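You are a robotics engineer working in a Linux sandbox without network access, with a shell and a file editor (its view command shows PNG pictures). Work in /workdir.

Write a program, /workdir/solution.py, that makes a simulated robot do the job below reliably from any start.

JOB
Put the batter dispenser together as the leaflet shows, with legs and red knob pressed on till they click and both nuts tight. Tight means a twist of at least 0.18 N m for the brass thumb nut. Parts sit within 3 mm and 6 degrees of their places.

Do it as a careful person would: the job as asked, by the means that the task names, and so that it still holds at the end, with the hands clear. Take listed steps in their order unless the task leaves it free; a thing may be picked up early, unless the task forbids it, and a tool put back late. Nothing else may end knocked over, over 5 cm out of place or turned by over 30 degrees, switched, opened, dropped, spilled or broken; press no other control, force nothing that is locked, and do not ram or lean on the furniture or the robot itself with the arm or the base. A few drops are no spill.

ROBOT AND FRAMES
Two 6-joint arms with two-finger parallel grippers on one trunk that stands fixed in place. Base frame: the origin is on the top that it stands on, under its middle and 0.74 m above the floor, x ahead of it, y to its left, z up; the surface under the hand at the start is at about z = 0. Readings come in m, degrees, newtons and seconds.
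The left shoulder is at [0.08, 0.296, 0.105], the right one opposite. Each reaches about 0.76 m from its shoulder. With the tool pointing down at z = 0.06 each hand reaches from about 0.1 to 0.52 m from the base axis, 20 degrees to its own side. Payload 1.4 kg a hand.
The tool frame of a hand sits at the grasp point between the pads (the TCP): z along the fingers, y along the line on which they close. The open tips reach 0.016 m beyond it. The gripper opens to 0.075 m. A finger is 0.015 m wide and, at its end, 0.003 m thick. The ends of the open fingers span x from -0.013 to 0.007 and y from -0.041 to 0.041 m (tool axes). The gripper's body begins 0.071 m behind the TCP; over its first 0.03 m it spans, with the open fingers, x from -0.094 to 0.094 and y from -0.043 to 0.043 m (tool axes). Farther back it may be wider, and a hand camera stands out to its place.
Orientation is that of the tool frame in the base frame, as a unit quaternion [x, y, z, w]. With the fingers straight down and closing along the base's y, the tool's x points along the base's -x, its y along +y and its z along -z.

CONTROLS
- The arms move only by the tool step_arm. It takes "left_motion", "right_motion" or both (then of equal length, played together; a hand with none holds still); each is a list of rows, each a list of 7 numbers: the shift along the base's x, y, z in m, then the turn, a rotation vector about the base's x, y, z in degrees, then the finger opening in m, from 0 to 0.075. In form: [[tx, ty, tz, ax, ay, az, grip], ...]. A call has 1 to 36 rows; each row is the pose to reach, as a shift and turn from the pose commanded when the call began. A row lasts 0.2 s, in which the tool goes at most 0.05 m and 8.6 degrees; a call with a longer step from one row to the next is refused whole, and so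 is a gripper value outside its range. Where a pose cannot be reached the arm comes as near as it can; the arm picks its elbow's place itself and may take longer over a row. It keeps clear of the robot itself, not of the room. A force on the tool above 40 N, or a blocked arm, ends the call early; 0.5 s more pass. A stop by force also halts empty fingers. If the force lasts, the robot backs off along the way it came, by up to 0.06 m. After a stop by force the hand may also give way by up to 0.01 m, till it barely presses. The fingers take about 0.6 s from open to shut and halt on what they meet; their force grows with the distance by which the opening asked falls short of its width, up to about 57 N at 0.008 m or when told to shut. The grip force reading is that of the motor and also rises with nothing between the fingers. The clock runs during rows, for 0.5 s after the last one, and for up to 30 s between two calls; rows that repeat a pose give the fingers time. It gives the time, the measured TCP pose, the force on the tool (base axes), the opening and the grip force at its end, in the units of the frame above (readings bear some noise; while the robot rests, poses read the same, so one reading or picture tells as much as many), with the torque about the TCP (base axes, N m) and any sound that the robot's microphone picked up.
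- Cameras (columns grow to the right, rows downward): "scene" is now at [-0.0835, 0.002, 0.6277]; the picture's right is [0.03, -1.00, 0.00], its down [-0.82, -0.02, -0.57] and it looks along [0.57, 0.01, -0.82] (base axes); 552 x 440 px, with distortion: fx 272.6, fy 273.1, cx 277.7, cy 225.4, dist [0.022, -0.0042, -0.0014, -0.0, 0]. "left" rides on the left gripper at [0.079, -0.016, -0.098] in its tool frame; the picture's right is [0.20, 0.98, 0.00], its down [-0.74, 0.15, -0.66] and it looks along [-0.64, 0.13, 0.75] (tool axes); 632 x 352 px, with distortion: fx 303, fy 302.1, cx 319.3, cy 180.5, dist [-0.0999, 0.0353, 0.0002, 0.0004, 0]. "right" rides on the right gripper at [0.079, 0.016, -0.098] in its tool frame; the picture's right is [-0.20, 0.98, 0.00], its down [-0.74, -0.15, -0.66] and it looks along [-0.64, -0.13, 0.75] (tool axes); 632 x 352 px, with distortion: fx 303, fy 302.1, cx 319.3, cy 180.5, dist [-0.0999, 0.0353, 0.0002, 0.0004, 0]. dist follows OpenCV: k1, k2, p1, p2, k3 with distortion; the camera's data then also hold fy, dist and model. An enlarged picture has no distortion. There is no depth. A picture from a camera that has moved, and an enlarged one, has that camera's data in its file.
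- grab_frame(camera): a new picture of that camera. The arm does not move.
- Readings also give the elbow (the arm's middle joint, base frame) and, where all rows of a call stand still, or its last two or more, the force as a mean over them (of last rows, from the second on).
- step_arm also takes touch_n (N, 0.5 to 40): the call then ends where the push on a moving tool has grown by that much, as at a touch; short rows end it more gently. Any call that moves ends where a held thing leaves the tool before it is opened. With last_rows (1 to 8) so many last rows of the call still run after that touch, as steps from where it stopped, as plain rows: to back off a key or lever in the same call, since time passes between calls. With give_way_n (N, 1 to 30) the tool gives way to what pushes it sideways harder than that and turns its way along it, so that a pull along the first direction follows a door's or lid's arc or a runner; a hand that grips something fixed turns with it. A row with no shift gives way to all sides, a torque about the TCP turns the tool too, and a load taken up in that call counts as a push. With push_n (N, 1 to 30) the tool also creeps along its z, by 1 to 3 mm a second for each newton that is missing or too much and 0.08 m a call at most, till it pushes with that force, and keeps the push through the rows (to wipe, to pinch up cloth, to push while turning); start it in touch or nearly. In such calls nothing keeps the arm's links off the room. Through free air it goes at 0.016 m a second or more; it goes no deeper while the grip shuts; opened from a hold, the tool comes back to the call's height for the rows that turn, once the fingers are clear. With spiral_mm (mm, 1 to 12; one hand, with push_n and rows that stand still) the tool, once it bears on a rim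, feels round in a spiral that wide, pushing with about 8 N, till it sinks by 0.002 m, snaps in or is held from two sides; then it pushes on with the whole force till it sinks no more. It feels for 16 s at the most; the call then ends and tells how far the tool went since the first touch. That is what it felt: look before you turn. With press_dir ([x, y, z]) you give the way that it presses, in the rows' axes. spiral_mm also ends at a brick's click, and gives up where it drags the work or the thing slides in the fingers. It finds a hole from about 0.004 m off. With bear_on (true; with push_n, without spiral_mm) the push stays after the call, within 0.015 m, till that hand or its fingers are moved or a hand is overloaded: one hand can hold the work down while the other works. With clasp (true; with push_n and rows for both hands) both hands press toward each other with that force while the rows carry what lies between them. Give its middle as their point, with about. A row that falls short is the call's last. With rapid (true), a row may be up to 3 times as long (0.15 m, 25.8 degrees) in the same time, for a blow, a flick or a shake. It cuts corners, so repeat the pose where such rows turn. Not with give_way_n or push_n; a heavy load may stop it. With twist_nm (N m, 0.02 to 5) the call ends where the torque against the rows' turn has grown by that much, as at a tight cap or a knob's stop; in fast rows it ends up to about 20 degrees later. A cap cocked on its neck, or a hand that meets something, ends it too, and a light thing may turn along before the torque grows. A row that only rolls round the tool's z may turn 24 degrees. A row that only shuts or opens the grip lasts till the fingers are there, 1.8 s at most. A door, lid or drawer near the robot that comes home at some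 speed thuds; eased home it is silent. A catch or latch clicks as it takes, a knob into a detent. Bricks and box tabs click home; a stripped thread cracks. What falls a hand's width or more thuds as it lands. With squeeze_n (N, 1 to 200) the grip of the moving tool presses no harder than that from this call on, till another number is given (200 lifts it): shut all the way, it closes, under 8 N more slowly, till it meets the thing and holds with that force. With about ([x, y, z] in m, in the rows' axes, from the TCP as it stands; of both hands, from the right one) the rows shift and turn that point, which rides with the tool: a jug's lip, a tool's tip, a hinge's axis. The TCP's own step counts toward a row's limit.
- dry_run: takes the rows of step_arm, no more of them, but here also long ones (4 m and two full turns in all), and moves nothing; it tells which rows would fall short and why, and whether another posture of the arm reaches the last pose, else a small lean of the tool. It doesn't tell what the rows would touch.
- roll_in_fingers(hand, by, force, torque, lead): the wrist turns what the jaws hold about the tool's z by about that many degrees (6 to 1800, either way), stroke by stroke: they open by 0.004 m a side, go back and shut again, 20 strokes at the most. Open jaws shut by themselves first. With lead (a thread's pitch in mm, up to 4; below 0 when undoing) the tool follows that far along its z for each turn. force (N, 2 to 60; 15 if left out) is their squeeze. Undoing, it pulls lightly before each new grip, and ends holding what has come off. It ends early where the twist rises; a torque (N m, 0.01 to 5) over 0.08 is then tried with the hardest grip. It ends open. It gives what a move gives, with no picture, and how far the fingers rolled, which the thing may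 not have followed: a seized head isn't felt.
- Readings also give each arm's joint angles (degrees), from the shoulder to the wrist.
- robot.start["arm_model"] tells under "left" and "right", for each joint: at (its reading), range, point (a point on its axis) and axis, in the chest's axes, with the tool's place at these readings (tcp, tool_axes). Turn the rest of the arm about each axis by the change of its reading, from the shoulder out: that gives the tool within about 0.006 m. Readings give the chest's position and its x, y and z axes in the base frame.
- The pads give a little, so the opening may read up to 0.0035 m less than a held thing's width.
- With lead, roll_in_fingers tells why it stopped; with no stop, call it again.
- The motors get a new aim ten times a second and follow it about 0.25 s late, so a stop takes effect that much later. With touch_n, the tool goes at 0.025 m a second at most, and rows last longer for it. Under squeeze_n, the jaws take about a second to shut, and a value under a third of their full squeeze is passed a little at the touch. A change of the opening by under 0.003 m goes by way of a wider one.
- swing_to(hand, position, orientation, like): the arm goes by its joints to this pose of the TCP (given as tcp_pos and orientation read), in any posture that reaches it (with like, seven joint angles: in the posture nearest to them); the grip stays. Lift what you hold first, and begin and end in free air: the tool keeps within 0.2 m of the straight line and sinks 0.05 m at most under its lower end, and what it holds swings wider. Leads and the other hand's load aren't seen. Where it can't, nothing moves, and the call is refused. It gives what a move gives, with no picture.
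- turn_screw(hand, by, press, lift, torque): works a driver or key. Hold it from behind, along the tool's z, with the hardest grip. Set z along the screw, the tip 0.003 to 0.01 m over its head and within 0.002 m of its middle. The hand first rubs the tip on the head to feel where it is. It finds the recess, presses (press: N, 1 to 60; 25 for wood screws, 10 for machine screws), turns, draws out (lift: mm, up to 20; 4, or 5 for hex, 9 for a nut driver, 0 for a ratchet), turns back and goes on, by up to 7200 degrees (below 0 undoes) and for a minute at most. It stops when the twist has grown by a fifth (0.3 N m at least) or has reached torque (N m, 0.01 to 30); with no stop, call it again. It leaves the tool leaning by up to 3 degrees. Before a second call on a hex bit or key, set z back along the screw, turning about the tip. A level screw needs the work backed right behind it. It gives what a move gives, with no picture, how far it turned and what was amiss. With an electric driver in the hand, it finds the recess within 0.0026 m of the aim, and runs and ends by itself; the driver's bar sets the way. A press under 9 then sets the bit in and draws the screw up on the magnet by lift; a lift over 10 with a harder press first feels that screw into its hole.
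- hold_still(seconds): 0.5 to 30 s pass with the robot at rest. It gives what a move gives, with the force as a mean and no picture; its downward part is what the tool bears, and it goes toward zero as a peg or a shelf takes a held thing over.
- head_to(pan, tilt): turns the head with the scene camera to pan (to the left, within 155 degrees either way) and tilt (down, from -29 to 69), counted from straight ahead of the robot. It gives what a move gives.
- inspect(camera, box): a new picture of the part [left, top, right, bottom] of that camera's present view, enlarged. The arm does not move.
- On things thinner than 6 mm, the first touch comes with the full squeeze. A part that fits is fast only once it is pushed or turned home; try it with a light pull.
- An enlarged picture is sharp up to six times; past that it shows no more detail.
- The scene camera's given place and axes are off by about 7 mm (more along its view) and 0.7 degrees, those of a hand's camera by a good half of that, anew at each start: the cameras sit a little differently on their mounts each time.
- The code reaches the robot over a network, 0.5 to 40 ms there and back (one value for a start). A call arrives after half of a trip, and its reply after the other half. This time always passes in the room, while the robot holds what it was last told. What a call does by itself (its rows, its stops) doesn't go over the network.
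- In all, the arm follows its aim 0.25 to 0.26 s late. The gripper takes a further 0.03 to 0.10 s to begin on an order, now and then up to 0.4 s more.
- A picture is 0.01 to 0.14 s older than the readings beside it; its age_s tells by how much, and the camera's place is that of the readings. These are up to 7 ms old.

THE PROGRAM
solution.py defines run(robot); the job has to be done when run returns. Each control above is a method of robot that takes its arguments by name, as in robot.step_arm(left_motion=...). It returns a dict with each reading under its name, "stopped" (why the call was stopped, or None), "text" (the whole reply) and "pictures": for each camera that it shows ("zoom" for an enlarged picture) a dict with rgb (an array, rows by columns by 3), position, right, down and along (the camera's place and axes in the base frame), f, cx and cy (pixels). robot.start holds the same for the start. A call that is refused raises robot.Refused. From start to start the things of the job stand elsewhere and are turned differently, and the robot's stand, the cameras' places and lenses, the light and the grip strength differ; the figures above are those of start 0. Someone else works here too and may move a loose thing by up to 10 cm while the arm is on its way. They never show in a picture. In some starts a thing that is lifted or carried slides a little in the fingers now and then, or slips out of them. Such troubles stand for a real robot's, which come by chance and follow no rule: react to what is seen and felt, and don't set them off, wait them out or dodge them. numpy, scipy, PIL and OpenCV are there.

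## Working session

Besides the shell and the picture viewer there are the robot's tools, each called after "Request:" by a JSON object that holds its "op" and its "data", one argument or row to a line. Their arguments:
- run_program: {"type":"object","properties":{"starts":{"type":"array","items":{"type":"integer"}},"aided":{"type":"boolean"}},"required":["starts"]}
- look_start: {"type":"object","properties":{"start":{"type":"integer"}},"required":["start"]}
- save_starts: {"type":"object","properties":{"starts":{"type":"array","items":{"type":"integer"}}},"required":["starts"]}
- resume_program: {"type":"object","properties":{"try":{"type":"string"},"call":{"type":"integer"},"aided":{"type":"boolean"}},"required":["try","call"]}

Start 0 reads:
time_s: 0.0
left_tcp_pos: [0.3884, 0.2207, 0.1299]
left_orientation: [0.0, 1.0, 0.0, -0.01]
left_wrist_force: [0.8, 0.6, -0.1]
left_ft_torque: [0.01, 0.03, 0.0]
left_gripper_width: 0.0751
left_grasp_force: 0.0
left_joint angles: [11.9, 25.6, 0.0, 72.1, 83.3, 89.7, 11.9]
left_elbow: [0.1909, 0.2721, 0.343]
right_tcp_pos: [0.3986, -0.2964, 0.1192]
right_orientation: [0.005, 1.0, 0.002, -0.016]
right_wrist_force: [0.5, 1.0, -0.3]
right_ft_torque: [0.02, 0.0, 0.02]
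right_gripper_width: 0.0751
right_grasp_force: 0.0
right_joint angles: [0.4, 26.7, 0.0, 73.2, 81.9, 89.8, 1.0]
right_elbow: [0.1989, -0.2991, 0.3411]
chest position: [0.0002, 0.0001, 0.1049]
chest axes: [[1.0, 0.0, 0.0], [0.0, 1.0, 0.0], [0.0, 0.0, 1.0]]
head pan, tilt: [1.5, 55.2]
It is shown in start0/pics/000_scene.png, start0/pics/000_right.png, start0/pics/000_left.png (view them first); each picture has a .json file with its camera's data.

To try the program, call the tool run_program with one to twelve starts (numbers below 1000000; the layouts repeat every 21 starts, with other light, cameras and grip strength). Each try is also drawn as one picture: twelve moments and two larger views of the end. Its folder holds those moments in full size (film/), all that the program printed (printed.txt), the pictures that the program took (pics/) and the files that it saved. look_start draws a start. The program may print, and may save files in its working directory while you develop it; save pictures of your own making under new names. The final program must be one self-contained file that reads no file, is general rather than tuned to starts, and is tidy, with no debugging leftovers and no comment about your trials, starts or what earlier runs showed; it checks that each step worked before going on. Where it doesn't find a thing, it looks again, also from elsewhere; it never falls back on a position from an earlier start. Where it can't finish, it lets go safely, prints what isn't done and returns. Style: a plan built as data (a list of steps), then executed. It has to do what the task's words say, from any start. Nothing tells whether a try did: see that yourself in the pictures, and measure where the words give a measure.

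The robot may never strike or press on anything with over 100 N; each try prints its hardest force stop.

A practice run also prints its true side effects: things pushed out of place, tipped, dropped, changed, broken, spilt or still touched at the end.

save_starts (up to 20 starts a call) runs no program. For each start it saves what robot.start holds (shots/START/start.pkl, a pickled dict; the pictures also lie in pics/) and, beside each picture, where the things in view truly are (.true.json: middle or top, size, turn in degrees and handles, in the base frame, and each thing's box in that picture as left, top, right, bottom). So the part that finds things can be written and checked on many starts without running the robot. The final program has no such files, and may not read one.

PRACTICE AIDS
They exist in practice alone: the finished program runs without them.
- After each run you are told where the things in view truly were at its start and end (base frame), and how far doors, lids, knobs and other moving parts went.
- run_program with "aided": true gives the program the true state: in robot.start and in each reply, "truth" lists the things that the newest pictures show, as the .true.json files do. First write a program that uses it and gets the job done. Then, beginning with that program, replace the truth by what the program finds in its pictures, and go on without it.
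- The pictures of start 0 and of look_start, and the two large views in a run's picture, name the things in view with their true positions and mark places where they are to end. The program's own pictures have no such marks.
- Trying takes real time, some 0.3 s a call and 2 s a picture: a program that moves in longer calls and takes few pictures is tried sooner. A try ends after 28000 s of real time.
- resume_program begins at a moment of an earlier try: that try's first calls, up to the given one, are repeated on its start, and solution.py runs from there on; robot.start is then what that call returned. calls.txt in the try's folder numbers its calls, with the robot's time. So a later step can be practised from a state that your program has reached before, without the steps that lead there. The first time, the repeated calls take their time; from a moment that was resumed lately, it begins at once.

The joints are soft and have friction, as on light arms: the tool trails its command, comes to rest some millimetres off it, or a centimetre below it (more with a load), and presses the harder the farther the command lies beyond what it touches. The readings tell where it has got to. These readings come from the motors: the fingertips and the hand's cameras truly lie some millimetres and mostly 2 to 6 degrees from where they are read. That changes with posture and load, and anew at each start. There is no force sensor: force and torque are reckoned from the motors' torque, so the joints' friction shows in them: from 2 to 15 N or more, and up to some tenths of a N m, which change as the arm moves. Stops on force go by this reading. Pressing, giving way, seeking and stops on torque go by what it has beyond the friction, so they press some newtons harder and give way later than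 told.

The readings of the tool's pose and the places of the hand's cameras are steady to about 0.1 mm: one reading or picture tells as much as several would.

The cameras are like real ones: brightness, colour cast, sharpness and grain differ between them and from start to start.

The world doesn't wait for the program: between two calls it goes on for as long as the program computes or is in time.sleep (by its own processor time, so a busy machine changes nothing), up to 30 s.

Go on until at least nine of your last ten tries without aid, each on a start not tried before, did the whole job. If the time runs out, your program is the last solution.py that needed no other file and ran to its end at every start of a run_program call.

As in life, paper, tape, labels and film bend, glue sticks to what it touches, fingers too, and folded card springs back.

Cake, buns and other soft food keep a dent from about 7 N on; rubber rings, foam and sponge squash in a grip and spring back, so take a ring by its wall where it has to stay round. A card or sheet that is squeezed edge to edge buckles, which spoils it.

```bash
cd /workdir && ls -laR . | head -50 && cat start0/pics/*.json && nproc && free -g && python3 -V
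```

```text
.:
total 16
drwxr-xr-x  4 agent agent 4096 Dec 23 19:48 .
drwxr-xr-x 22 root  root  4096 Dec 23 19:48 ..
drwxr-xr-x  2 agent agent 4096 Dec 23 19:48 pics
drwxr-xr-x  3 agent agent 4096 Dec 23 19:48 start0

./pics:
total 8
drwxr-xr-x 2 agent agent 4096 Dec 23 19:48 .
drwxr-xr-x 4 agent agent 4096 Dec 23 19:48 ..

./start0:
total 12
drwxr-xr-x 3 agent agent 4096 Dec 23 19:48 .
drwxr-xr-x 4 agent agent 4096 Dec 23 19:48 ..
drwxr-xr-x 2 agent agent 4096 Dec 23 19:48 pics

./start0/pics:
total 888
drwxr-xr-x 2 agent agent   4096 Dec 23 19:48 .
drwxr-xr-x 3 agent agent   4096 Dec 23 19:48 ..
-rw-r--r-- 1 agent agent    275 Jan  1  1970 000_left.json
-rw-r--r-- 1 agent agent 256121 Jan  1  1970 000_left.png
-rw-r--r-- 1 agent agent    278 Jan  1  1970 000_right.json
-rw-r--r-- 1 agent agent 278800 Jan  1  1970 000_right.png
-rw-r--r-- 1 agent agent    272 Jan  1  1970 000_scene.json
-rw-r--r-- 1 agent agent 347798 Jan  1  1970 000_scene.png
{"position": [0.3114, 0.2039, 0.2298], "right": [-0.2021, 0.9793, 0.0044], "down": [0.7508, 0.1521, 0.6428], "along": [0.6289, 0.1332, -0.7661], "f": 303.0, "cx": 319.3, "cy": 180.5, "fy": 302.1, "dist": [-0.0999, 0.0353, 0.0002, 0.0004, 0], "model": "radial", "age_s": 0.02}{"position": [0.3228, -0.2806, 0.2187], "right": [0.214, 0.9768, -0.0019], "down": [0.7564, -0.1645, 0.6332], "along": [0.6182, -0.1369, -0.7741], "f": 303.0, "cx": 319.3, "cy": 180.5, "fy": 302.1, "dist": [-0.0999, 0.0353, 0.0002, 0.0004, 0], "model": "radial", "age_s": 0.033}{"position": [-0.0835, 0.002, 0.6277], "right": [0.0261, -0.9997, 0.0], "down": [-0.8207, -0.0214, -0.571], "along": [0.5708, 0.0149, -0.821], "f": 272.6, "cx": 277.7, "cy": 225.4, "fy": 273.1, "dist": [0.022, -0.0042, -0.0014, -0.0, 0], "model": "radial", "age_s": 0.027}2
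               total        used        free      shared  buff/cache   available
Mem:               3           0           3           0           0           3
Swap:              0           0           0
Python 3.13.15
```

View /workdir/start0/pics/000_scene.png

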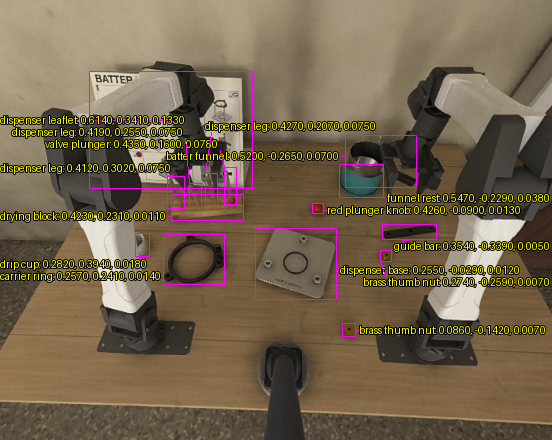

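View /workdir/start0/pics/000_right.png

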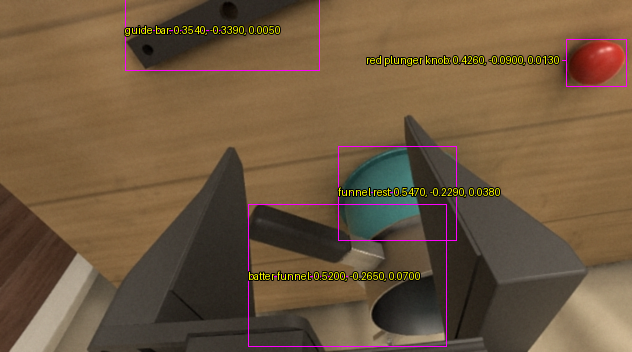

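View /workdir/start0/pics/000_left.png

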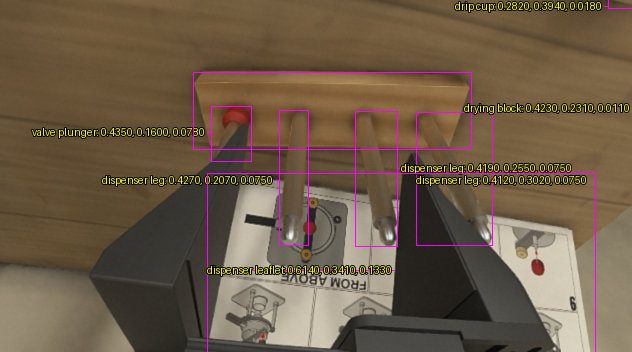

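Request:
{"op": "save_starts", "data": {
  "starts": [0,1,2,3,4,5,6,7,8,9,10,11,12,13,14,15,16,17,18,19]
}}

```text
shots/0: start.pkl, pics/000_scene.true.json, pics/000_right.true.json, pics/000_left.true.json
shots/1: start.pkl, pics/000_scene.true.json, pics/000_right.true.json, pics/000_left.true.json
shots/2: start.pkl, pics/000_scene.true.json, pics/000_right.true.json, pics/000_left.true.json
shots/3: start.pkl, pics/000_scene.true.json, pics/000_right.true.json, pics/000_left.true.json
shots/4: start.pkl, pics/000_scene.true.json, pics/000_right.true.json, pics/000_left.true.json
shots/5: start.pkl, pics/000_scene.true.json, pics/000_right.true.json, pics/000_left.true.json
shots/6: start.pkl, pics/000_scene.true.json, pics/000_right.true.json, pics/000_left.true.json
shots/7: start.pkl, pics/000_scene.true.json, pics/000_right.true.json, pics/000_left.true.json
shots/8: start.pkl, pics/000_scene.true.json, pics/000_right.true.json, pics/000_left.true.json
shots/9: start.pkl, pics/000_scene.true.json, pics/000_right.true.json, pics/000_left.true.json
shots/10: start.pkl, pics/000_scene.true.json, pics/000_right.true.json, pics/000_left.true.json
shots/11: start.pkl, pics/000_scene.true.json, pics/000_right.true.json, pics/000_left.true.json
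shots/12: start.pkl, pics/000_scene.true.json, pics/000_right.true.json, pics/000_left.true.json
start 13: the simulator could not run this start; take another
shots/14: start.pkl, pics/000_scene.true.json, pics/000_right.true.json, pics/000_left.true.json
shots/15: start.pkl, pics/000_scene.true.json, pics/000_right.true.json, pics/000_left.true.json
shots/16: start.pkl, pics/000_scene.true.json, pics/000_right.true.json, pics/000_left.true.json
shots/17: start.pkl, pics/000_scene.true.json, pics/000_right.true.json, pics/000_left.true.json
shots/18: start.pkl, pics/000_scene.true.json, pics/000_right.true.json, pics/000_left.true.json
shots/19: start.pkl, pics/000_scene.true.json, pics/000_right.true.json, pics/000_left.true.json
```

Request:
{"op": "look_start", "data": {
  "start": 1
}}

```text
time_s: 0.0
left_tcp_pos: [0.2462, 0.4869, 0.1239]
left_orientation: [0.0, 1.0, 0.005, 0.0]
left_wrist_force: [-0.5, 0.6, 0.3]
left_ft_torque: [0.01, 0.02, -0.01]
left_gripper_width: 0.0751
left_grasp_force: 0.1
left_joint angles: [-38.8, 5.0, 0.0, 99.7, 75.0, 90.4, -38.8]
left_elbow: [0.0929, 0.327, 0.3682]
right_tcp_pos: [0.3989, -0.2967, 0.1189]
right_orientation: [0.0, 1.0, 0.003, -0.014]
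right_wrist_force: [-0.6, -0.1, -0.5]
right_ft_torque: [0.04, -0.01, 0.01]
right_gripper_width: 0.0751
right_grasp_force: 0.1
right_joint angles: [0.3, 26.5, 0.0, 73.5, 81.6, 89.7, 0.4]
right_elbow: [0.198, -0.2989, 0.341]
chest position: [-0.0, -0.0, 0.105]
chest axes: [[1.0, 0.0, 0.0], [0.0, 1.0, 0.0], [0.0, 0.0, 1.0]]
head pan, tilt: [8.8, 57.7]
pictures: runs/002_start1/pics/000_scene.png, runs/002_start1/pics/000_right.png, runs/002_start1/pics/000_left.png
```

```bash
cd /workdir && ls -R shots/0 runs && cat shots/0/pics/000_scene.true.json && python3 -c "
import pickle
d=pickle.load(open('shots/0/start.pkl','rb'))
for k,v in d.items():
    if k=='pictures':
        for c,p in v.items(): print(c,{a:(b if a!='rgb' else b.shape) for a,b in p.items()})
    else: print(k,v)
"; pip list 2>/dev/null; which gcc g++
```

```text
runs:
002_start1

runs/002_start1:
pics

runs/002_start1/pics:
000_left.json
000_left.png
000_right.json
000_right.png
000_scene.json
000_scene.png

shots/0:
pics
start.pkl

shots/0/pics:
000_left.json
000_left.png
000_left.true.json
000_right.json
000_right.png
000_right.true.json
000_scene.json
000_scene.png
000_scene.true.json
{"time_s": 0.0, "things": [{"name": "dispenser base", "centre": [0.255, -0.029, 0.012], "size": [0.172, 0.164, 0.024], "yaw": -108.0, "tilt": 0, "foot_top_z": [0.0, 0.024], "box": [255, 228, 336, 299]}, {"name": "drip cup", "centre": [0.282, 0.394, 0.018], "size": [0.054, 0.054, 0.036], "yaw": 159.0, "tilt": 0, "foot_top_z": [0.0, 0.036], "box": [135, 233, 149, 256]}, {"name": "carrier ring", "centre": [0.257, 0.241, 0.014], "size": [0.15, 0.143, 0.028], "yaw": -72.0, "tilt": 0, "foot_top_z": [0.0, 0.028], "box": [163, 234, 224, 284]}, {"name": "batter funnel", "centre": [0.52, -0.265, 0.07], "size": [0.207, 0.142, 0.134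], "yaw": -127.0, "tilt": 0, "foot_top_z": [0.003, 0.137], "box": [345, 135, 416, 187]}, {"name": "valve plunger", "centre": [0.435, 0.16, 0.078], "size": [0.02, 0.02, 0.148], "yaw": -81.0, "tilt": 0, "foot_top_z": [0.004, 0.152], "box": [224, 167, 236, 204]}, {"name": "guide bar", "centre": [0.354, -0.339, 0.005], "size": [0.142, 0.02, 0.01], "yaw": -79.0, "tilt": 0, "foot_top_z": [0.0, 0.01], "box": [382, 224, 436, 239]}, {"name": "dispenser leg", "centre": [0.412, 0.302, 0.075], "size": [0.012, 0.012, 0.13], "yaw": -81.0, "tilt": 0, "foot_top_z": [0.01, 0.14], "box": [167, 176, 184, 208]}, {"name": "dispenser leg", "centre": [0.419, 0.255, 0.075], "size": [0.012, 0.012, 0.13], "yaw": -81.0, "tilt": 0, "foot_top_z": [0.01, 0.14], "box": [189, 183, 201, 207]}, {"name": "dispenser leg", "centre": [0.427, 0.207, 0.075], "size": [0.012, 0.012, 0.13], "yaw": -81.0, "tilt": 0, "foot_top_z": [0.01, 0.14], "box": [205, 173, 217, 205]}, {"name": "brass thumb nut", "centre": [0.086, -0.142, 0.007], "size": [0.026, 0.026, 0.013], "yaw": 37.0, "tilt": 0, "foot_top_z": [0.0, 0.013], "box": [342, 323, 355, 336]}, {"name": "brass thumb nut", "centre": [0.274, -0.259, 0.007], "size": [0.026, 0.026, 0.013], "yaw": 61.0, "tilt": 0, "foot_top_z": [0.0, 0.013], "box": [380, 250, 391, 261]}, {"name": "red plunger knob", "centre": [0.426, -0.09, 0.013], "size": [0.03, 0.03, 0.025], "yaw": 143.0, "tilt": 0, "foot_top_z": [0.0, 0.025], "box": [312, 203, 323, 213]}, {"name": "drying block", "centre": [0.423, 0.231, 0.011], "size": [0.2, 0.056, 0.022], "yaw": -81.0, "tilt": 0, "foot_top_z": [0.0, 0.022], "box": [171, 194, 243, 220]}, {"name": "funnel rest", "centre": [0.547, -0.229, 0.038], "size": [0.128, 0.128, 0.075], "yaw": -117.0, "tilt": 0, "foot_top_z": [0.0, 0.075], "box": [339, 164, 383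, 197]}, {"name": "dispenser leaflet", "centre": [0.614, 0.341, 0.133], "size": [0.42, 0.193, 0.265], "yaw": -93.0, "tilt": 0, "foot_top_z": [0.0, 0.265], "box": [89, 71, 252, 188]}]}stopped None
text time_s: 0.0
left_tcp_pos: [0.3884, 0.2207, 0.1299]
left_orientation: [0.0, 1.0, 0.0, -0.01]
left_wrist_force: [0.8, 0.6, -0.1]
left_ft_torque: [0.01, 0.03, 0.0]
left_gripper_width: 0.0751
left_grasp_force: 0.0
left_joint angles: [11.9, 25.6, 0.0, 72.1, 83.3, 89.7, 11.9]
left_elbow: [0.1909, 0.2721, 0.343]
right_tcp_pos: [0.3986, -0.2964, 0.1192]
right_orientation: [0.005, 1.0, 0.002, -0.016]
right_wrist_force: [0.5, 1.0, -0.3]
right_ft_torque: [0.02, 0.0, 0.02]
right_gripper_width: 0.0751
right_grasp_force: 0.0
right_joint angles: [0.4, 26.7, 0.0, 73.2, 81.9, 89.8, 1.0]
right_elbow: [0.1989, -0.2991, 0.3411]
chest position: [0.0002, 0.0001, 0.1049]
chest axes: [[1.0, 0.0, 0.0], [0.0, 1.0, 0.0], [0.0, 0.0, 1.0]]
head pan, tilt: [1.5, 55.2]
time_s 0.0
left_tcp_pos [0.3884, 0.2207, 0.1299]
left_orientation [0.0, 1.0, 0.0, -0.01]
left_wrist_force [0.8, 0.6, -0.1]
left_ft_torque [0.01, 0.03, 0.0]
left_gripper_width 0.0751
left_grasp_force 0.0
left_joint angles [11.9, 25.6, 0.0, 72.1, 83.3, 89.7, 11.9]
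left_elbow [0.1909, 0.2721, 0.343]
right_tcp_pos [0.3986, -0.2964, 0.1192]
right_orientation [0.005, 1.0, 0.002, -0.016]
right_wrist_force [0.5, 1.0, -0.3]
right_ft_torque [0.02, 0.0, 0.02]
right_gripper_width 0.0751
right_grasp_force 0.0
right_joint angles [0.4, 26.7, 0.0, 73.2, 81.9, 89.8, 1.0]
right_elbow [0.1989, -0.2991, 0.3411]
chest position [0.0002, 0.0001, 0.1049]
chest axes [[1.0, 0.0, 0.0], [0.0, 1.0, 0.0], [0.0, 0.0, 1.0]]
head pan, tilt [1.5, 55.2]
scene {'position': array([-0.0835,  0.002 ,  0.6277]), 'right': array([ 0.0261, -0.9997,  0.    ]), 'down': array([-0.8207, -0.0214, -0.571 ]), 'along': array([ 0.5708,  0.0149, -0.821 ]), 'f': 272.6, 'cx': 277.7, 'cy': 225.4, 'fy': 273.1, 'dist': array([ 0.022 , -0.0042, -0.0014, -0.    ,  0.    ]), 'model': 'radial', 'age_s': 0.027, 'rgb': (440, 552, 3)}
right {'position': array([ 0.3228, -0.2806,  0.2187]), 'right': array([ 0.214 ,  0.9768, -0.0019]), 'down': array([ 0.7564, -0.1645,  0.6332]), 'along': array([ 0.6182, -0.1369, -0.7741]), 'f': 303.0, 'cx': 319.3, 'cy': 180.5, 'fy': 302.1, 'dist': array([-0.0999,  0.0353,  0.0002,  0.0004,  0.    ]), 'model': 'radial', 'age_s': 0.033, 'rgb': (352, 632, 3)}
left {'position': array([0.3114, 0.2039, 0.2298]), 'right': array([-0.2021,  0.9793,  0.0044]), 'down': array([0.7508, 0.1521, 0.6428]), 'along': array([ 0.6289,  0.1332, -0.7661]), 'f': 303.0, 'cx': 319.3, 'cy': 180.5, 'fy': 302.1, 'dist': array([-0.0999,  0.0353,  0.0002,  0.0004,  0.    ]), 'model': 'radial', 'age_s': 0.02, 'rgb': (352, 632, 3)}
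arm_model {'left': {'at': [11.91, 25.64, 0.0, 72.15, 83.27, 89.73, 11.92], 'range': [[-148.0, 173.0], [-88.0, 118.0], [0.0, 0.0], [2.0, 175.0], [-88.0, 88.0], [2.0, 178.0], [-118.0, 118.0]], 'point': [[0.06, 0.3, -0.0409], [0.0796, 0.2958, 0.0], [0.0796, 0.2958, 0.0], [0.1913, 0.2723, 0.238], [0.4368, 0.2205, 0.2643], [0.4741, 0.2127, 0.1896], [0.4348, 0.2208, 0.155]], 'axis': [[0.0, 0.0, -1.0], [0.2063, 0.9785, 0.0], [0.0, 0.0, 0.0], [0.2063, 0.9785, 0.0], [0.2063, 0.9785, 0.0], [0.9783, -0.2063, -0.0185], [0.0191, 0.0008, 0.9998]], 'slides': [False, False, False, False, False, False, False], 'tcp': [0.3883, 0.2207, 0.0249], 'tool_axes': [[-0.9998, -0.0004, 0.0191], [-0.0004, 1.0, -0.0008], [-0.0191, -0.0008, -0.9998]]}, 'right': {'at': [0.38, 26.68, 0.0, 73.24, 81.86, 89.8, 0.97], 'range': [[-148.0, 173.0], [-88.0, 118.0], [0.0, 0.0], [2.0, 175.0], [-88.0, 88.0], [2.0, 178.0], [-118.0, 118.0]], 'point': [[0.06, -0.3, -0.0409], [0.08, -0.2998, 0.0], [0.08, -0.2998, 0.0], [0.1985, -0.2991, 0.2359], [0.4502, -0.2974, 0.2528], [0.4874, -0.2972, 0.1776], [0.4468, -0.2973, 0.1436]], 'axis': [[0.0, 0.0, 1.0], [-0.0066, 1.0, 0.0], [0.0, 0.0, 0.0], [-0.0066, 1.0, 0.0], [-0.0066, 1.0, 0.0], [-0.9995, -0.0066, 0.031], [-0.031, 0.0033, -0.9995]], 'slides': [False, False, False, False, False, False, False], 'tcp': [0.3988, -0.2964, 0.014], 'tool_axes': [[-0.9995, 0.0103, 0.031], [0.0104, 0.9999, 0.0029], [-0.031, 0.0033, -0.9995]]}}which: no gcc in (/usr/local/sbin:/usr/local/bin:/usr/sbin:/usr/bin:/sbin:/bin)
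which: no g++ in (/usr/local/sbin:/usr/local/bin:/usr/sbin:/usr/bin:/sbin:/bin)
```

View /workdir/runs/002_start1/pics/000_scene.png

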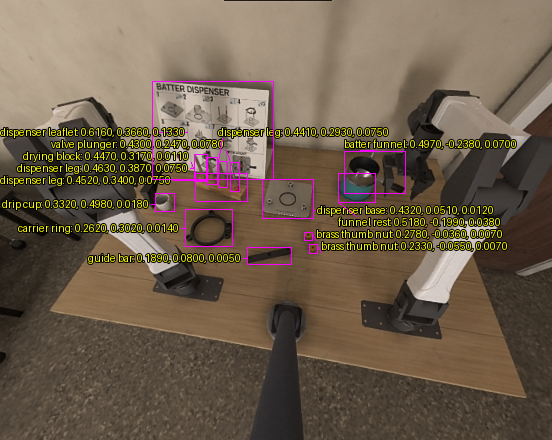

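```bash
cd /workdir && cat > solution.py <<'E'
import numpy as np
def run(robot):
    print([m for m in dir(robot) if not m.startswith('_')])
    print(robot.start.get('truth'))
    boxes=[[150,76,280,186],[150,90,215,140],[212,90,280,140],[150,130,215,182],[212,130,280,182],
           [255,170,325,225],[178,200,240,255],[190,145,255,205],[335,145,410,205],[240,225,325,270]]
    for b in boxes:
        r=robot.inspect(camera='scene',box=b)
        print(r['text'])
        p=r['pictures']['zoom']; print({k:(v if k!='rgb' else v.shape) for k,v in p.items()})
        print(r.get('truth'))
E
python3 - <<'E'
import json,glob
for s in sorted(glob.glob('/workdir/shots/*'),key=lambda x:int(x.split('/')[-1])):
    t=json.load(open(s+'/pics/000_scene.true.json'))['things']
    j=json.load(open(s+'/pics/000_scene.json'))
    print(s.split('/')[-1], j['position'], j['f'])
    print('   '+'; '.join(f"{x['name'].split()[-1]} {x['centre'][0]:.2f},{x['centre'][1]:.2f},{x['yaw']:.0f}" for x in t))
E
```

```text
0 [-0.0835, 0.002, 0.6277] 272.6
   base 0.26,-0.03,-108; cup 0.28,0.39,159; ring 0.26,0.24,-72; funnel 0.52,-0.27,-127; plunger 0.43,0.16,-81; bar 0.35,-0.34,-79; leg 0.41,0.30,-81; leg 0.42,0.26,-81; leg 0.43,0.21,-81; nut 0.09,-0.14,37; nut 0.27,-0.26,61; knob 0.43,-0.09,143; block 0.42,0.23,-81; rest 0.55,-0.23,-117; leaflet 0.61,0.34,-93
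1 [-0.0873, 0.0112, 0.6243] 209.1
   base 0.43,0.05,-91; cup 0.33,0.50,8; ring 0.26,0.30,-78; funnel 0.50,-0.24,-118; plunger 0.43,0.25,-103; bar 0.19,0.08,112; leg 0.46,0.39,-103; leg 0.45,0.34,-103; leg 0.44,0.29,-103; nut 0.23,-0.06,86; nut 0.28,-0.04,91; rest 0.52,-0.20,-108; block 0.45,0.32,-103; leaflet 0.62,0.37,-91
2 [-0.0944, 0.0273, 0.6217] 272.7
   base 0.35,0.24,86; cup 0.17,0.23,-167; ring 0.15,0.49,59; funnel 0.37,-0.06,-100; plunger 0.35,0.45,-114; bar 0.15,0.04,26; leg 0.41,0.58,-114; leg 0.39,0.53,-114; leg 0.37,0.49,-114; nut 0.27,-0.21,55; nut 0.22,-0.09,177; knob 0.29,0.10,122; block 0.38,0.51,-114; rest 0.38,-0.01,-90; leaflet 0.57,0.55,-88
3 [-0.0931, -0.0196, 0.6205] 231.1
   base 0.42,-0.23,-166; cup 0.35,0.19,168; ring 0.20,-0.03,-104; funnel 0.43,-0.48,-113; plunger 0.44,-0.03,-95; bar 0.18,-0.27,44; leg 0.45,0.12,-95; leg 0.45,0.07,-95; leg 0.44,0.02,-95; nut 0.15,-0.50,-57; knob 0.28,-0.65,-77; rest 0.45,-0.44,-103; block 0.44,0.04,-95; leaflet 0.63,0.14,-90
4 [-0.0897, 0.0116, 0.622] 239.8
   base 0.26,0.16,83; cup 0.40,0.56,-6; ring 0.26,0.41,125; funnel 0.51,-0.20,-95; plunger 0.45,0.19,-93; bar 0.49,0.08,-1; leg 0.46,0.33,-93; leg 0.45,0.29,-93; leg 0.45,0.24,-93; nut 0.34,-0.36,160; nut 0.36,-0.21,-167; knob 0.29,-0.21,-169; rest 0.52,-0.15,-85; block 0.45,0.26,-93; leaflet 0.63,0.46,-89
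5 [-0.0862, 0.0098, 0.6254] 243.6
   base 0.18,0.09,176; cup 0.30,0.47,-141; ring 0.23,0.31,-48; funnel 0.55,-0.14,-98; plunger 0.44,0.29,-96; bar 0.41,0.12,68; leg 0.46,0.43,-96; leg 0.45,0.38,-96; leg 0.45,0.34,-96; nut 0.43,-0.23,-79; nut 0.27,-0.09,-109; knob 0.13,-0.15,-137; rest 0.55,-0.09,-88; block 0.45,0.36,-96; leaflet 0.62,0.41,-90
6 [-0.0897, 0.0119, 0.6221] 255.5
   base 0.40,0.09,-97; cup 0.33,0.52,-77; ring 0.22,0.34,-84; funnel 0.48,-0.15,-96; plunger 0.38,0.23,-112; bar 0.09,-0.15,-51; leg 0.44,0.37,-112; leg 0.42,0.32,-112; leg 0.40,0.28,-112; nut 0.18,0.06,-26; nut 0.16,-0.04,-160; knob 0.29,-0.25,-52; block 0.41,0.30,-112; rest 0.48,-0.10,-86; leaflet 0.60,0.46,-87
7 [-0.0868, 0.0121, 0.625] 264.3
   base 0.52,0.08,-90; ring 0.21,0.37,93; funnel 0.40,-0.23,-91; plunger 0.37,0.21,-92; bar 0.23,0.21,-169; leg 0.38,0.35,-92; leg 0.38,0.31,-92; leg 0.38,0.26,-92; nut 0.31,-0.06,-95; nut 0.14,0.10,-144; knob 0.32,0.12,137; block 0.38,0.28,-92; rest 0.40,-0.18,-81; leaflet 0.55,0.45,-85
8 [-0.0954, 0.0229, 0.6195] 270.1
   base 0.33,0.14,-100; cup 0.38,0.54,27; ring 0.16,0.47,64; funnel 0.43,-0.14,-89; plunger 0.40,0.29,-88; bar 0.12,-0.09,60; leg 0.40,0.44,-88; leg 0.40,0.39,-88; leg 0.40,0.34,-88; nut 0.32,-0.20,115; nut 0.25,-0.08,50; knob 0.11,0.14,-6; rest 0.43,-0.10,-79; block 0.40,0.37,-88; leaflet 0.55,0.44,-92
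9 [-0.0782, 0.0038, 0.6345] 208.4
   base 0.20,-0.02,95; cup 0.23,0.40,50; ring 0.22,0.23,68; funnel 0.55,-0.28,-127; plunger 0.47,0.15,-82; bar 0.33,-0.25,-74; leg 0.45,0.30,-82; leg 0.46,0.25,-82; leg 0.47,0.20,-82; nut 0.35,-0.08,-3; knob 0.33,0.03,38; block 0.46,0.22,-82; rest 0.58,-0.24,-117; leaflet 0.62,0.29,-88
10 [-0.0874, -0.0027, 0.6235] 226.1
   base 0.41,0.00,-98; cup 0.31,0.41,-106; ring 0.19,0.15,159; funnel 0.43,-0.29,-117; plunger 0.43,0.19,-89; bar 0.17,-0.16,13; leg 0.42,0.34,-89; leg 0.42,0.29,-89; leg 0.42,0.24,-89; nut 0.24,-0.36,-72; nut 0.35,-0.13,-127; knob 0.27,-0.01,-102; rest 0.45,-0.25,-105; block 0.42,0.26,-89; leaflet 0.58,0.35,-88
11 [-0.0807, -0.0043, 0.6312] 242.2
   base 0.37,0.00,4; cup 0.29,0.37,42; ring 0.22,0.18,8; funnel 0.56,-0.28,-97; plunger 0.45,0.19,-96; bar 0.43,-0.23,-98; leg 0.47,0.33,-96; leg 0.46,0.28,-96; leg 0.45,0.24,-96; nut 0.23,-0.23,107; knob 0.32,-0.28,-118; block 0.46,0.26,-96; rest 0.56,-0.23,-87; leaflet 0.62,0.34,-91
12 [-0.0804, 0.0105, 0.6322] 235.6
   base 0.21,0.05,-52; cup 0.26,0.51,36; ring 0.23,0.30,25; funnel 0.30,-0.26,-94; plunger 0.39,0.23,-83; bar 0.44,0.01,27; leg 0.37,0.37,-83; leg 0.38,0.33,-81; leg 0.38,0.27,-83; nut 0.38,-0.08,-162; nut 0.46,-0.18,-104; knob 0.13,-0.14,23; block 0.38,0.30,-83; rest 0.30,-0.21,-84; leaflet 0.56,0.40,-92
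14 [-0.0819, 0.0199, 0.6327] 206.9
   base 0.27,0.11,-1; ring 0.30,0.32,-18; funnel 0.45,-0.22,-99; plunger 0.47,0.26,-79; bar 0.29,-0.18,-44; leg 0.45,0.40,-79; leg 0.45,0.36,-79; leg 0.46,0.31,-79; nut 0.14,-0.12,76; nut 0.37,-0.03,10; knob 0.47,0.07,-11; rest 0.46,-0.17,-89; block 0.46,0.33,-79; leaflet 0.63,0.38,-90
15 [-0.08, -0.006, 0.6321] 267.7
   base 0.38,-0.11,125; cup 0.21,0.35,165; ring 0.25,0.16,102; funnel 0.50,-0.41,-130; plunger 0.41,0.14,-116; bar 0.28,-0.36,172; leg 0.47,0.27,-116; leg 0.45,0.23,-116; leg 0.43,0.18,-116; nut 0.20,-0.27,166; knob 0.55,-0.18,-107; block 0.44,0.21,-116; rest 0.53,-0.38,-120; leaflet 0.63,0.20,-90
16 [-0.0773, 0.0104, 0.6365] 254.0
   base 0.27,0.07,4; cup 0.34,0.54,-35; ring 0.25,0.30,-60; funnel 0.42,-0.24,-90; plunger 0.43,0.22,-88; bar 0.36,-0.08,167; leg 0.43,0.36,-88; leg 0.43,0.32,-88; leg 0.43,0.27,-88; nut 0.26,-0.16,-146; nut 0.28,-0.41,140; knob 0.50,-0.01,92; block 0.43,0.29,-88; rest 0.42,-0.20,-80; leaflet 0.58,0.35,-90
17 [-0.097, -0.0127, 0.6157] 211.4
   base 0.28,-0.15,154; cup 0.36,0.11,13; ring 0.18,0.09,-23; funnel 0.52,-0.48,-76; plunger 0.44,0.04,-90; bar 0.33,-0.39,-11; leg 0.44,0.18,-90; leg 0.44,0.13,-90; leg 0.44,0.09,-90; nut 0.26,-0.49,68; knob 0.27,-0.66,80; rest 0.50,-0.44,-66; block 0.44,0.11,-90; leaflet 0.60,0.05,-92
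18 [-0.0915, 0.0067, 0.6197] 238.4
   base 0.42,0.14,-97; cup 0.28,0.20,-167; ring 0.27,0.35,0; funnel 0.44,-0.16,-89; plunger 0.41,0.36,-110; bar 0.17,0.11,131; leg 0.46,0.49,-110; leg 0.44,0.45,-110; leg 0.42,0.41,-110; nut 0.15,-0.01,161; nut 0.61,0.04,24; knob 0.28,-0.05,74; rest 0.44,-0.12,-79; block 0.43,0.43,-110; leaflet 0.63,0.44,-90
19 [-0.0884, 0.0099, 0.623] 223.6
   base 0.39,0.14,177; cup 0.23,0.37,-147; ring 0.14,0.14,90; funnel 0.46,-0.19,-74; plunger 0.42,0.33,-80; bar 0.55,0.13,73; leg 0.40,0.47,-80; leg 0.41,0.42,-80; leg 0.42,0.37,-80; nut 0.05,-0.12,167; nut 0.19,-0.13,-117; knob 0.12,-0.15,161; rest 0.44,-0.15,-64; block 0.41,0.40,-80; leaflet 0.62,0.45,-92
```

Request:
{"op": "run_program", "data": {
  "starts": [1],
  "aided": true
}}

```text
start 1: the program ran to its end; ended at 0 s after 10 calls; force stops 0; side effects: none; picture: runs/003_start1/film.png
truly, at the start (base frame, m): dispenser base middle [0.432, 0.051, 0.012], turned -91.0 degrees; drip cup middle [0.332, 0.498, 0.018], turned 8.0 degrees; carrier ring middle [0.262, 0.302, 0.014], turned -78.0 degrees; batter funnel middle [0.497, -0.238, 0.07], turned -118.0 degrees; valve plunger middle [0.43, 0.247, 0.078], turned -103.0 degrees; guide bar middle [0.189, 0.08, 0.005], turned 112.0 degrees; dispenser leg middle [0.463, 0.387, 0.075], turned -103.0 degrees; dispenser leg middle [0.452, 0.34, 0.075], turned -103.0 degrees; dispenser leg middle [0.441, 0.293, 0.075], turned -103.0 degrees; brass thumb nut middle [0.233, -0.055, 0.007], turned 86.0 degrees; brass thumb nut middle [0.278, -0.036, 0.007], turned 91.0 degrees; funnel rest middle [0.518, -0.199, 0.038], turned -108.0 degrees; drying block middle [0.447, 0.317, 0.011], turned -103.0 degrees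; dispenser leaflet middle [0.616, 0.366, 0.133], turned -91.0 degrees
truly, at the end (base frame, m): dispenser base middle [0.432, 0.051, 0.012], turned -91.0 degrees; drip cup middle [0.332, 0.498, 0.018], turned 8.0 degrees; carrier ring middle [0.262, 0.302, 0.014], turned -78.0 degrees; batter funnel middle [0.497, -0.238, 0.07], turned -118.0 degrees; valve plunger middle [0.43, 0.247, 0.078], turned -103.0 degrees; guide bar middle [0.189, 0.08, 0.005], turned 112.0 degrees; dispenser leg middle [0.463, 0.387, 0.075], turned -103.0 degrees; dispenser leg middle [0.452, 0.34, 0.075], turned -103.0 degrees; dispenser leg middle [0.441, 0.293, 0.075], turned -103.0 degrees; brass thumb nut middle [0.233, -0.055, 0.007], turned 86.0 degrees; brass thumb nut middle [0.278, -0.036, 0.007], turned 91.0 degrees; funnel rest middle [0.518, -0.199, 0.038], turned -108.0 degrees; drying block middle [0.447, 0.317, 0.011], turned -103.0 degrees; dispenser leaflet middle [0.616, 0.366, 0.133], turned -91.0 degrees
'tilt': 0, 'foot_top_z': [0.0, 0.022]}, {'name': 'dispenser leaflet', 'centre': [0.616, 0.366, 0.133], 'size': [0.42, 0.193, 0.265], 'yaw': -91.0, 'tilt': 0, 'foot_top_z': [0.0, 0.265]}]
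6.50 times; it has an f, cx and cy of its own
{'position': array([-0.0873,  0.0112,  0.6243]), 'right': array([ 0.1523, -0.9883,  0.    ]), 'down': array([-0.8357, -0.1288, -0.5338]), 'along': array([ 0.5276,  0.0813, -0.8456]), 'f': 1358.2, 'cx': 244.9, 'cy': 78.2, 'age_s': 0.036, 'rgb': (443, 552, 3)}
[{'name': 'dispenser base', 'centre': [0.432, 0.051, 0.012], 'size': [0.172, 0.164, 0.024], 'yaw': -91.0, 'tilt': 0, 'foot_top_z': [0.0, 0.024]}, {'name': 'drip cup', 'centre': [0.332, 0.498, 0.018], 'size': [0.054, 0.054, 0.036], 'yaw': 8.0, 'tilt': 0, 'foot_top_z': [0.0, 0.036]}, {'name': 'carrier ring', 'centre': [0.262, 0.302, 0.014], 'size': [0.15, 0.143, 0.028], 'yaw': -78.0, 'tilt': 0, 'foot_top_z': [0.0, 0.028]}, {'name': 'batter funnel', 'centre': [0.497, -0.238, 0.07], 'size': [0.207, 0.142, 0.134], 'yaw': -118.0, 'tilt': 0, 'foot_top_z': [0.003, 0.137]}, {'name': 'valve plunger', 'centre': [0.43, 0.247, 0.078], 'size': [0.02, 0.02, 0.148], 'yaw': -103.0, 'tilt': 0, 'foot_top_z': [0.004, 0.152]}, {'name': 'guide bar', 'centre': [0.189, 0.08, 0.005], 'size': [0.142, 0.02, 0.01], 'yaw': 112.0, 'tilt': 0, 'foot_top_z': [0.0, 0.01]}, {'name': 'dispenser leg', 'centre': [0.463, 0.387, 0.075], 'size': [0.012, 0.012, 0.13], 'yaw': -103.0, 'tilt': 0, 'foot_top_z': [0.01, 0.14]}, {'name': 'dispenser leg', 'centre': [0.452, 0.34, 0.075], 'size': [0.012, 0.012, 0.13], 'yaw': -103.0, 'tilt': 0, 'foot_top_z': [0.01, 0.14]}, {'name': 'dispenser leg', 'centre': [0.441, 0.293, 0.075], 'size': [0.012, 0.012, 0.13], 'yaw': -103.0, 'tilt': 0, 'foot_top_z': [0.01, 0.14]}, {'name': 'brass thumb nut', 'centre': [0.233, -0.055, 0.007], 'size': [0.026, 0.026, 0.013], 'yaw': 86.0, 'tilt': 0, 'foot_top_z': [0.0, 0.013]}, {'name': 'brass thumb nut', 'centre': [0.278, -0.036, 0.007], 'size':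 [0.026, 0.026, 0.013], 'yaw': 91.0, 'tilt': 0, 'foot_top_z': [0.0, 0.013]}, {'name': 'funnel rest', 'centre': [0.518, -0.199, 0.038], 'size': [0.128, 0.128, 0.075], 'yaw': -108.0, 'tilt': 0, 'foot_top_z': [0.0, 0.075]}, {'name': 'drying block', 'centre': [0.447, 0.317, 0.011], 'size': [0.2, 0.056, 0.022], 'yaw': -103.0, 'tilt': 0, 'foot_top_z': [0.0, 0.022]}, {'name': 'dispenser leaflet', 'centre': [0.616, 0.366, 0.133], 'size': [0.42, 0.193, 0.265], 'yaw': -91.0, 'tilt': 0, 'foot_top_z': [0.0, 0.265]}]
```

```bash
cd /workdir && ls runs/003_start1 runs/003_start1/pics; head -c 2500 runs/003_start1/printed.txt; cat runs/003_start1/calls.txt
```

```text
runs/003_start1:
calls.txt
film
film.png
pics
printed.txt
solution.py

runs/003_start1/pics:
000_left.json
000_left.png
000_right.json
000_right.png
000_scene.json
000_scene.png
001_zoom.json
001_zoom.png
002_zoom.json
002_zoom.png
003_zoom.json
003_zoom.png
004_zoom.json
004_zoom.png
005_zoom.json
005_zoom.png
006_zoom.json
006_zoom.png
007_zoom.json
007_zoom.png
008_zoom.json
008_zoom.png
009_zoom.json
009_zoom.png
010_zoom.json
010_zoom.png
['Refused', 'start']
[{'name': 'dispenser base', 'centre': [0.432, 0.051, 0.012], 'size': [0.172, 0.164, 0.024], 'yaw': -91.0, 'tilt': 0, 'foot_top_z': [0.0, 0.024]}, {'name': 'drip cup', 'centre': [0.332, 0.498, 0.018], 'size': [0.054, 0.054, 0.036], 'yaw': 8.0, 'tilt': 0, 'foot_top_z': [0.0, 0.036]}, {'name': 'carrier ring', 'centre': [0.262, 0.302, 0.014], 'size': [0.15, 0.143, 0.028], 'yaw': -78.0, 'tilt': 0, 'foot_top_z': [0.0, 0.028]}, {'name': 'batter funnel', 'centre': [0.497, -0.238, 0.07], 'size': [0.207, 0.142, 0.134], 'yaw': -118.0, 'tilt': 0, 'foot_top_z': [0.003, 0.137]}, {'name': 'valve plunger', 'centre': [0.43, 0.247, 0.078], 'size': [0.02, 0.02, 0.148], 'yaw': -103.0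, 'tilt': 0, 'foot_top_z': [0.004, 0.152]}, {'name': 'guide bar', 'centre': [0.189, 0.08, 0.005], 'size': [0.142, 0.02, 0.01], 'yaw': 112.0, 'tilt': 0, 'foot_top_z': [0.0, 0.01]}, {'name': 'dispenser leg', 'centre': [0.463, 0.387, 0.075], 'size': [0.012, 0.012, 0.13], 'yaw': -103.0, 'tilt': 0, 'foot_top_z': [0.01, 0.14]}, {'name': 'dispenser leg', 'centre': [0.452, 0.34, 0.075], 'size': [0.012, 0.012, 0.13], 'yaw': -103.0, 'tilt': 0, 'foot_top_z': [0.01, 0.14]}, {'name': 'dispenser leg', 'centre': [0.441, 0.293, 0.075], 'size': [0.012, 0.012, 0.13], 'yaw': -103.0, 'tilt': 0, 'foot_top_z': [0.01, 0.14]}, {'name': 'brass thumb nut', 'centre': [0.233, -0.055, 0.007], 'size': [0.026, 0.026, 0.013], 'yaw': 86.0, 'tilt': 0, 'foot_top_z': [0.0, 0.013]}, {'name': 'brass thumb nut', 'centre': [0.278, -0.036, 0.007], 'size': [0.026, 0.026, 0.013], 'yaw': 91.0, 'tilt': 0, 'foot_top_z': [0.0, 0.013]}, {'name': 'funnel rest', 'centre': [0.518, -0.199, 0.038], 'size': [0.128, 0.128, 0.075], 'yaw': -108.0, 'tilt': 0, 'foot_top_z': [0.0, 0.075]}, {'name': 'drying block', 'centre': [0.447, 0.317, 0.011], 'size': [0.2, 0.056, 0.022], 'yaw': -103.0, 'tilt': 0, 'foot_top_z': [0.0, 0.022]}, {'name': 'dispenser leaflet', 'centre': [0.616, 0.366, 0.133], 'size': [0.42, 0.193, 0.265], 'yaw': -91.0, 'tilt': 0, 'foot_top_z': [0.0, 0.265]}]
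4.09 times; it has an f, cx and cy of its own
{'position': array([-0.0873,  0.0112,  0.6243]), 'right': array([ 0.1523, -0.9883,  0.    ]), 'down': array([-0.8357, -0.1288, -0.5338]), 'along': array([ 0.5276,  0.0813, -0.8456]), 'f': 855.1, 'cx': 530.1, 'cy': 601.9, 'age_s': 0.042, 'rgb': (443, 552, 3)}
[{'name': 'dispenser base', 'centre': [0.432, 0.051, 0.012], 'size': [0.172, 0.164, 0.024], 'yaw': -91.0, 'tilt': 0, 'foot_top_z': [0.0, 0.024]}, {'name': 'drip cup',1 0.0 s inspect
2 0.1 s inspect
3 0.1 s inspect
4 0.1 s inspect
5 0.1 s inspect
6 0.1 s inspect
7 0.1 s inspect
8 0.2 s inspect
9 0.2 s inspect
10 0.2 s inspect
```

View /workdir/runs/003_start1/pics/001_zoom.png

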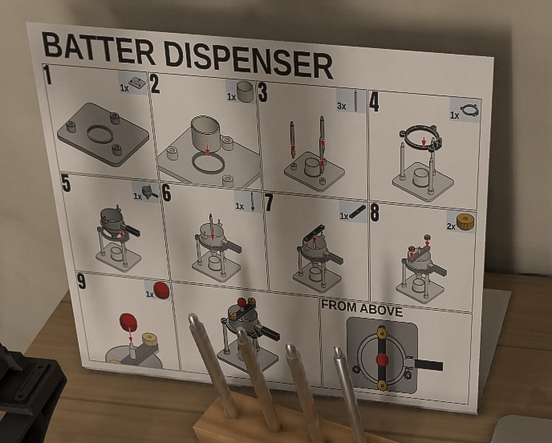

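```bash
cd /workdir && mkdir -p tools v && cat > tools/mont.py <<'E'
import sys,cv2,numpy as np
# mont.py out cols scale files...
out,cols,sc=sys.argv[1],int(sys.argv[2]),float(sys.argv[3])
ims=[]
for f in sys.argv[4:]:
    im=cv2.imread(f); im=cv2.resize(im,None,fx=sc,fy=sc,interpolation=cv2.INTER_AREA if sc<1 else cv2.INTER_CUBIC)
    cv2.putText(im,f.split('/')[-1][:-4],(3,12),0,0.4,(0,255,255),1); ims.append(im)
h=max(i.shape[0] for i in ims); w=max(i.shape[1] for i in ims)
rows=-(-len(ims)//cols); M=np.zeros((rows*h,cols*w,3),np.uint8)
for k,i in enumerate(ims): M[k//cols*h:k//cols*h+i.shape[0],k%cols*w:k%cols*w+i.shape[1]]=i
cv2.imwrite(out,M)
E
python3 tools/mont.py v/a.png 2 1.3 runs/003_start1/pics/00[2-5]_zoom.png; python3 tools/mont.py v/b.png 3 1 runs/003_start1/pics/00[6-9]_zoom.png runs/003_start1/pics/010_zoom.png
```

```text
(no output)
```

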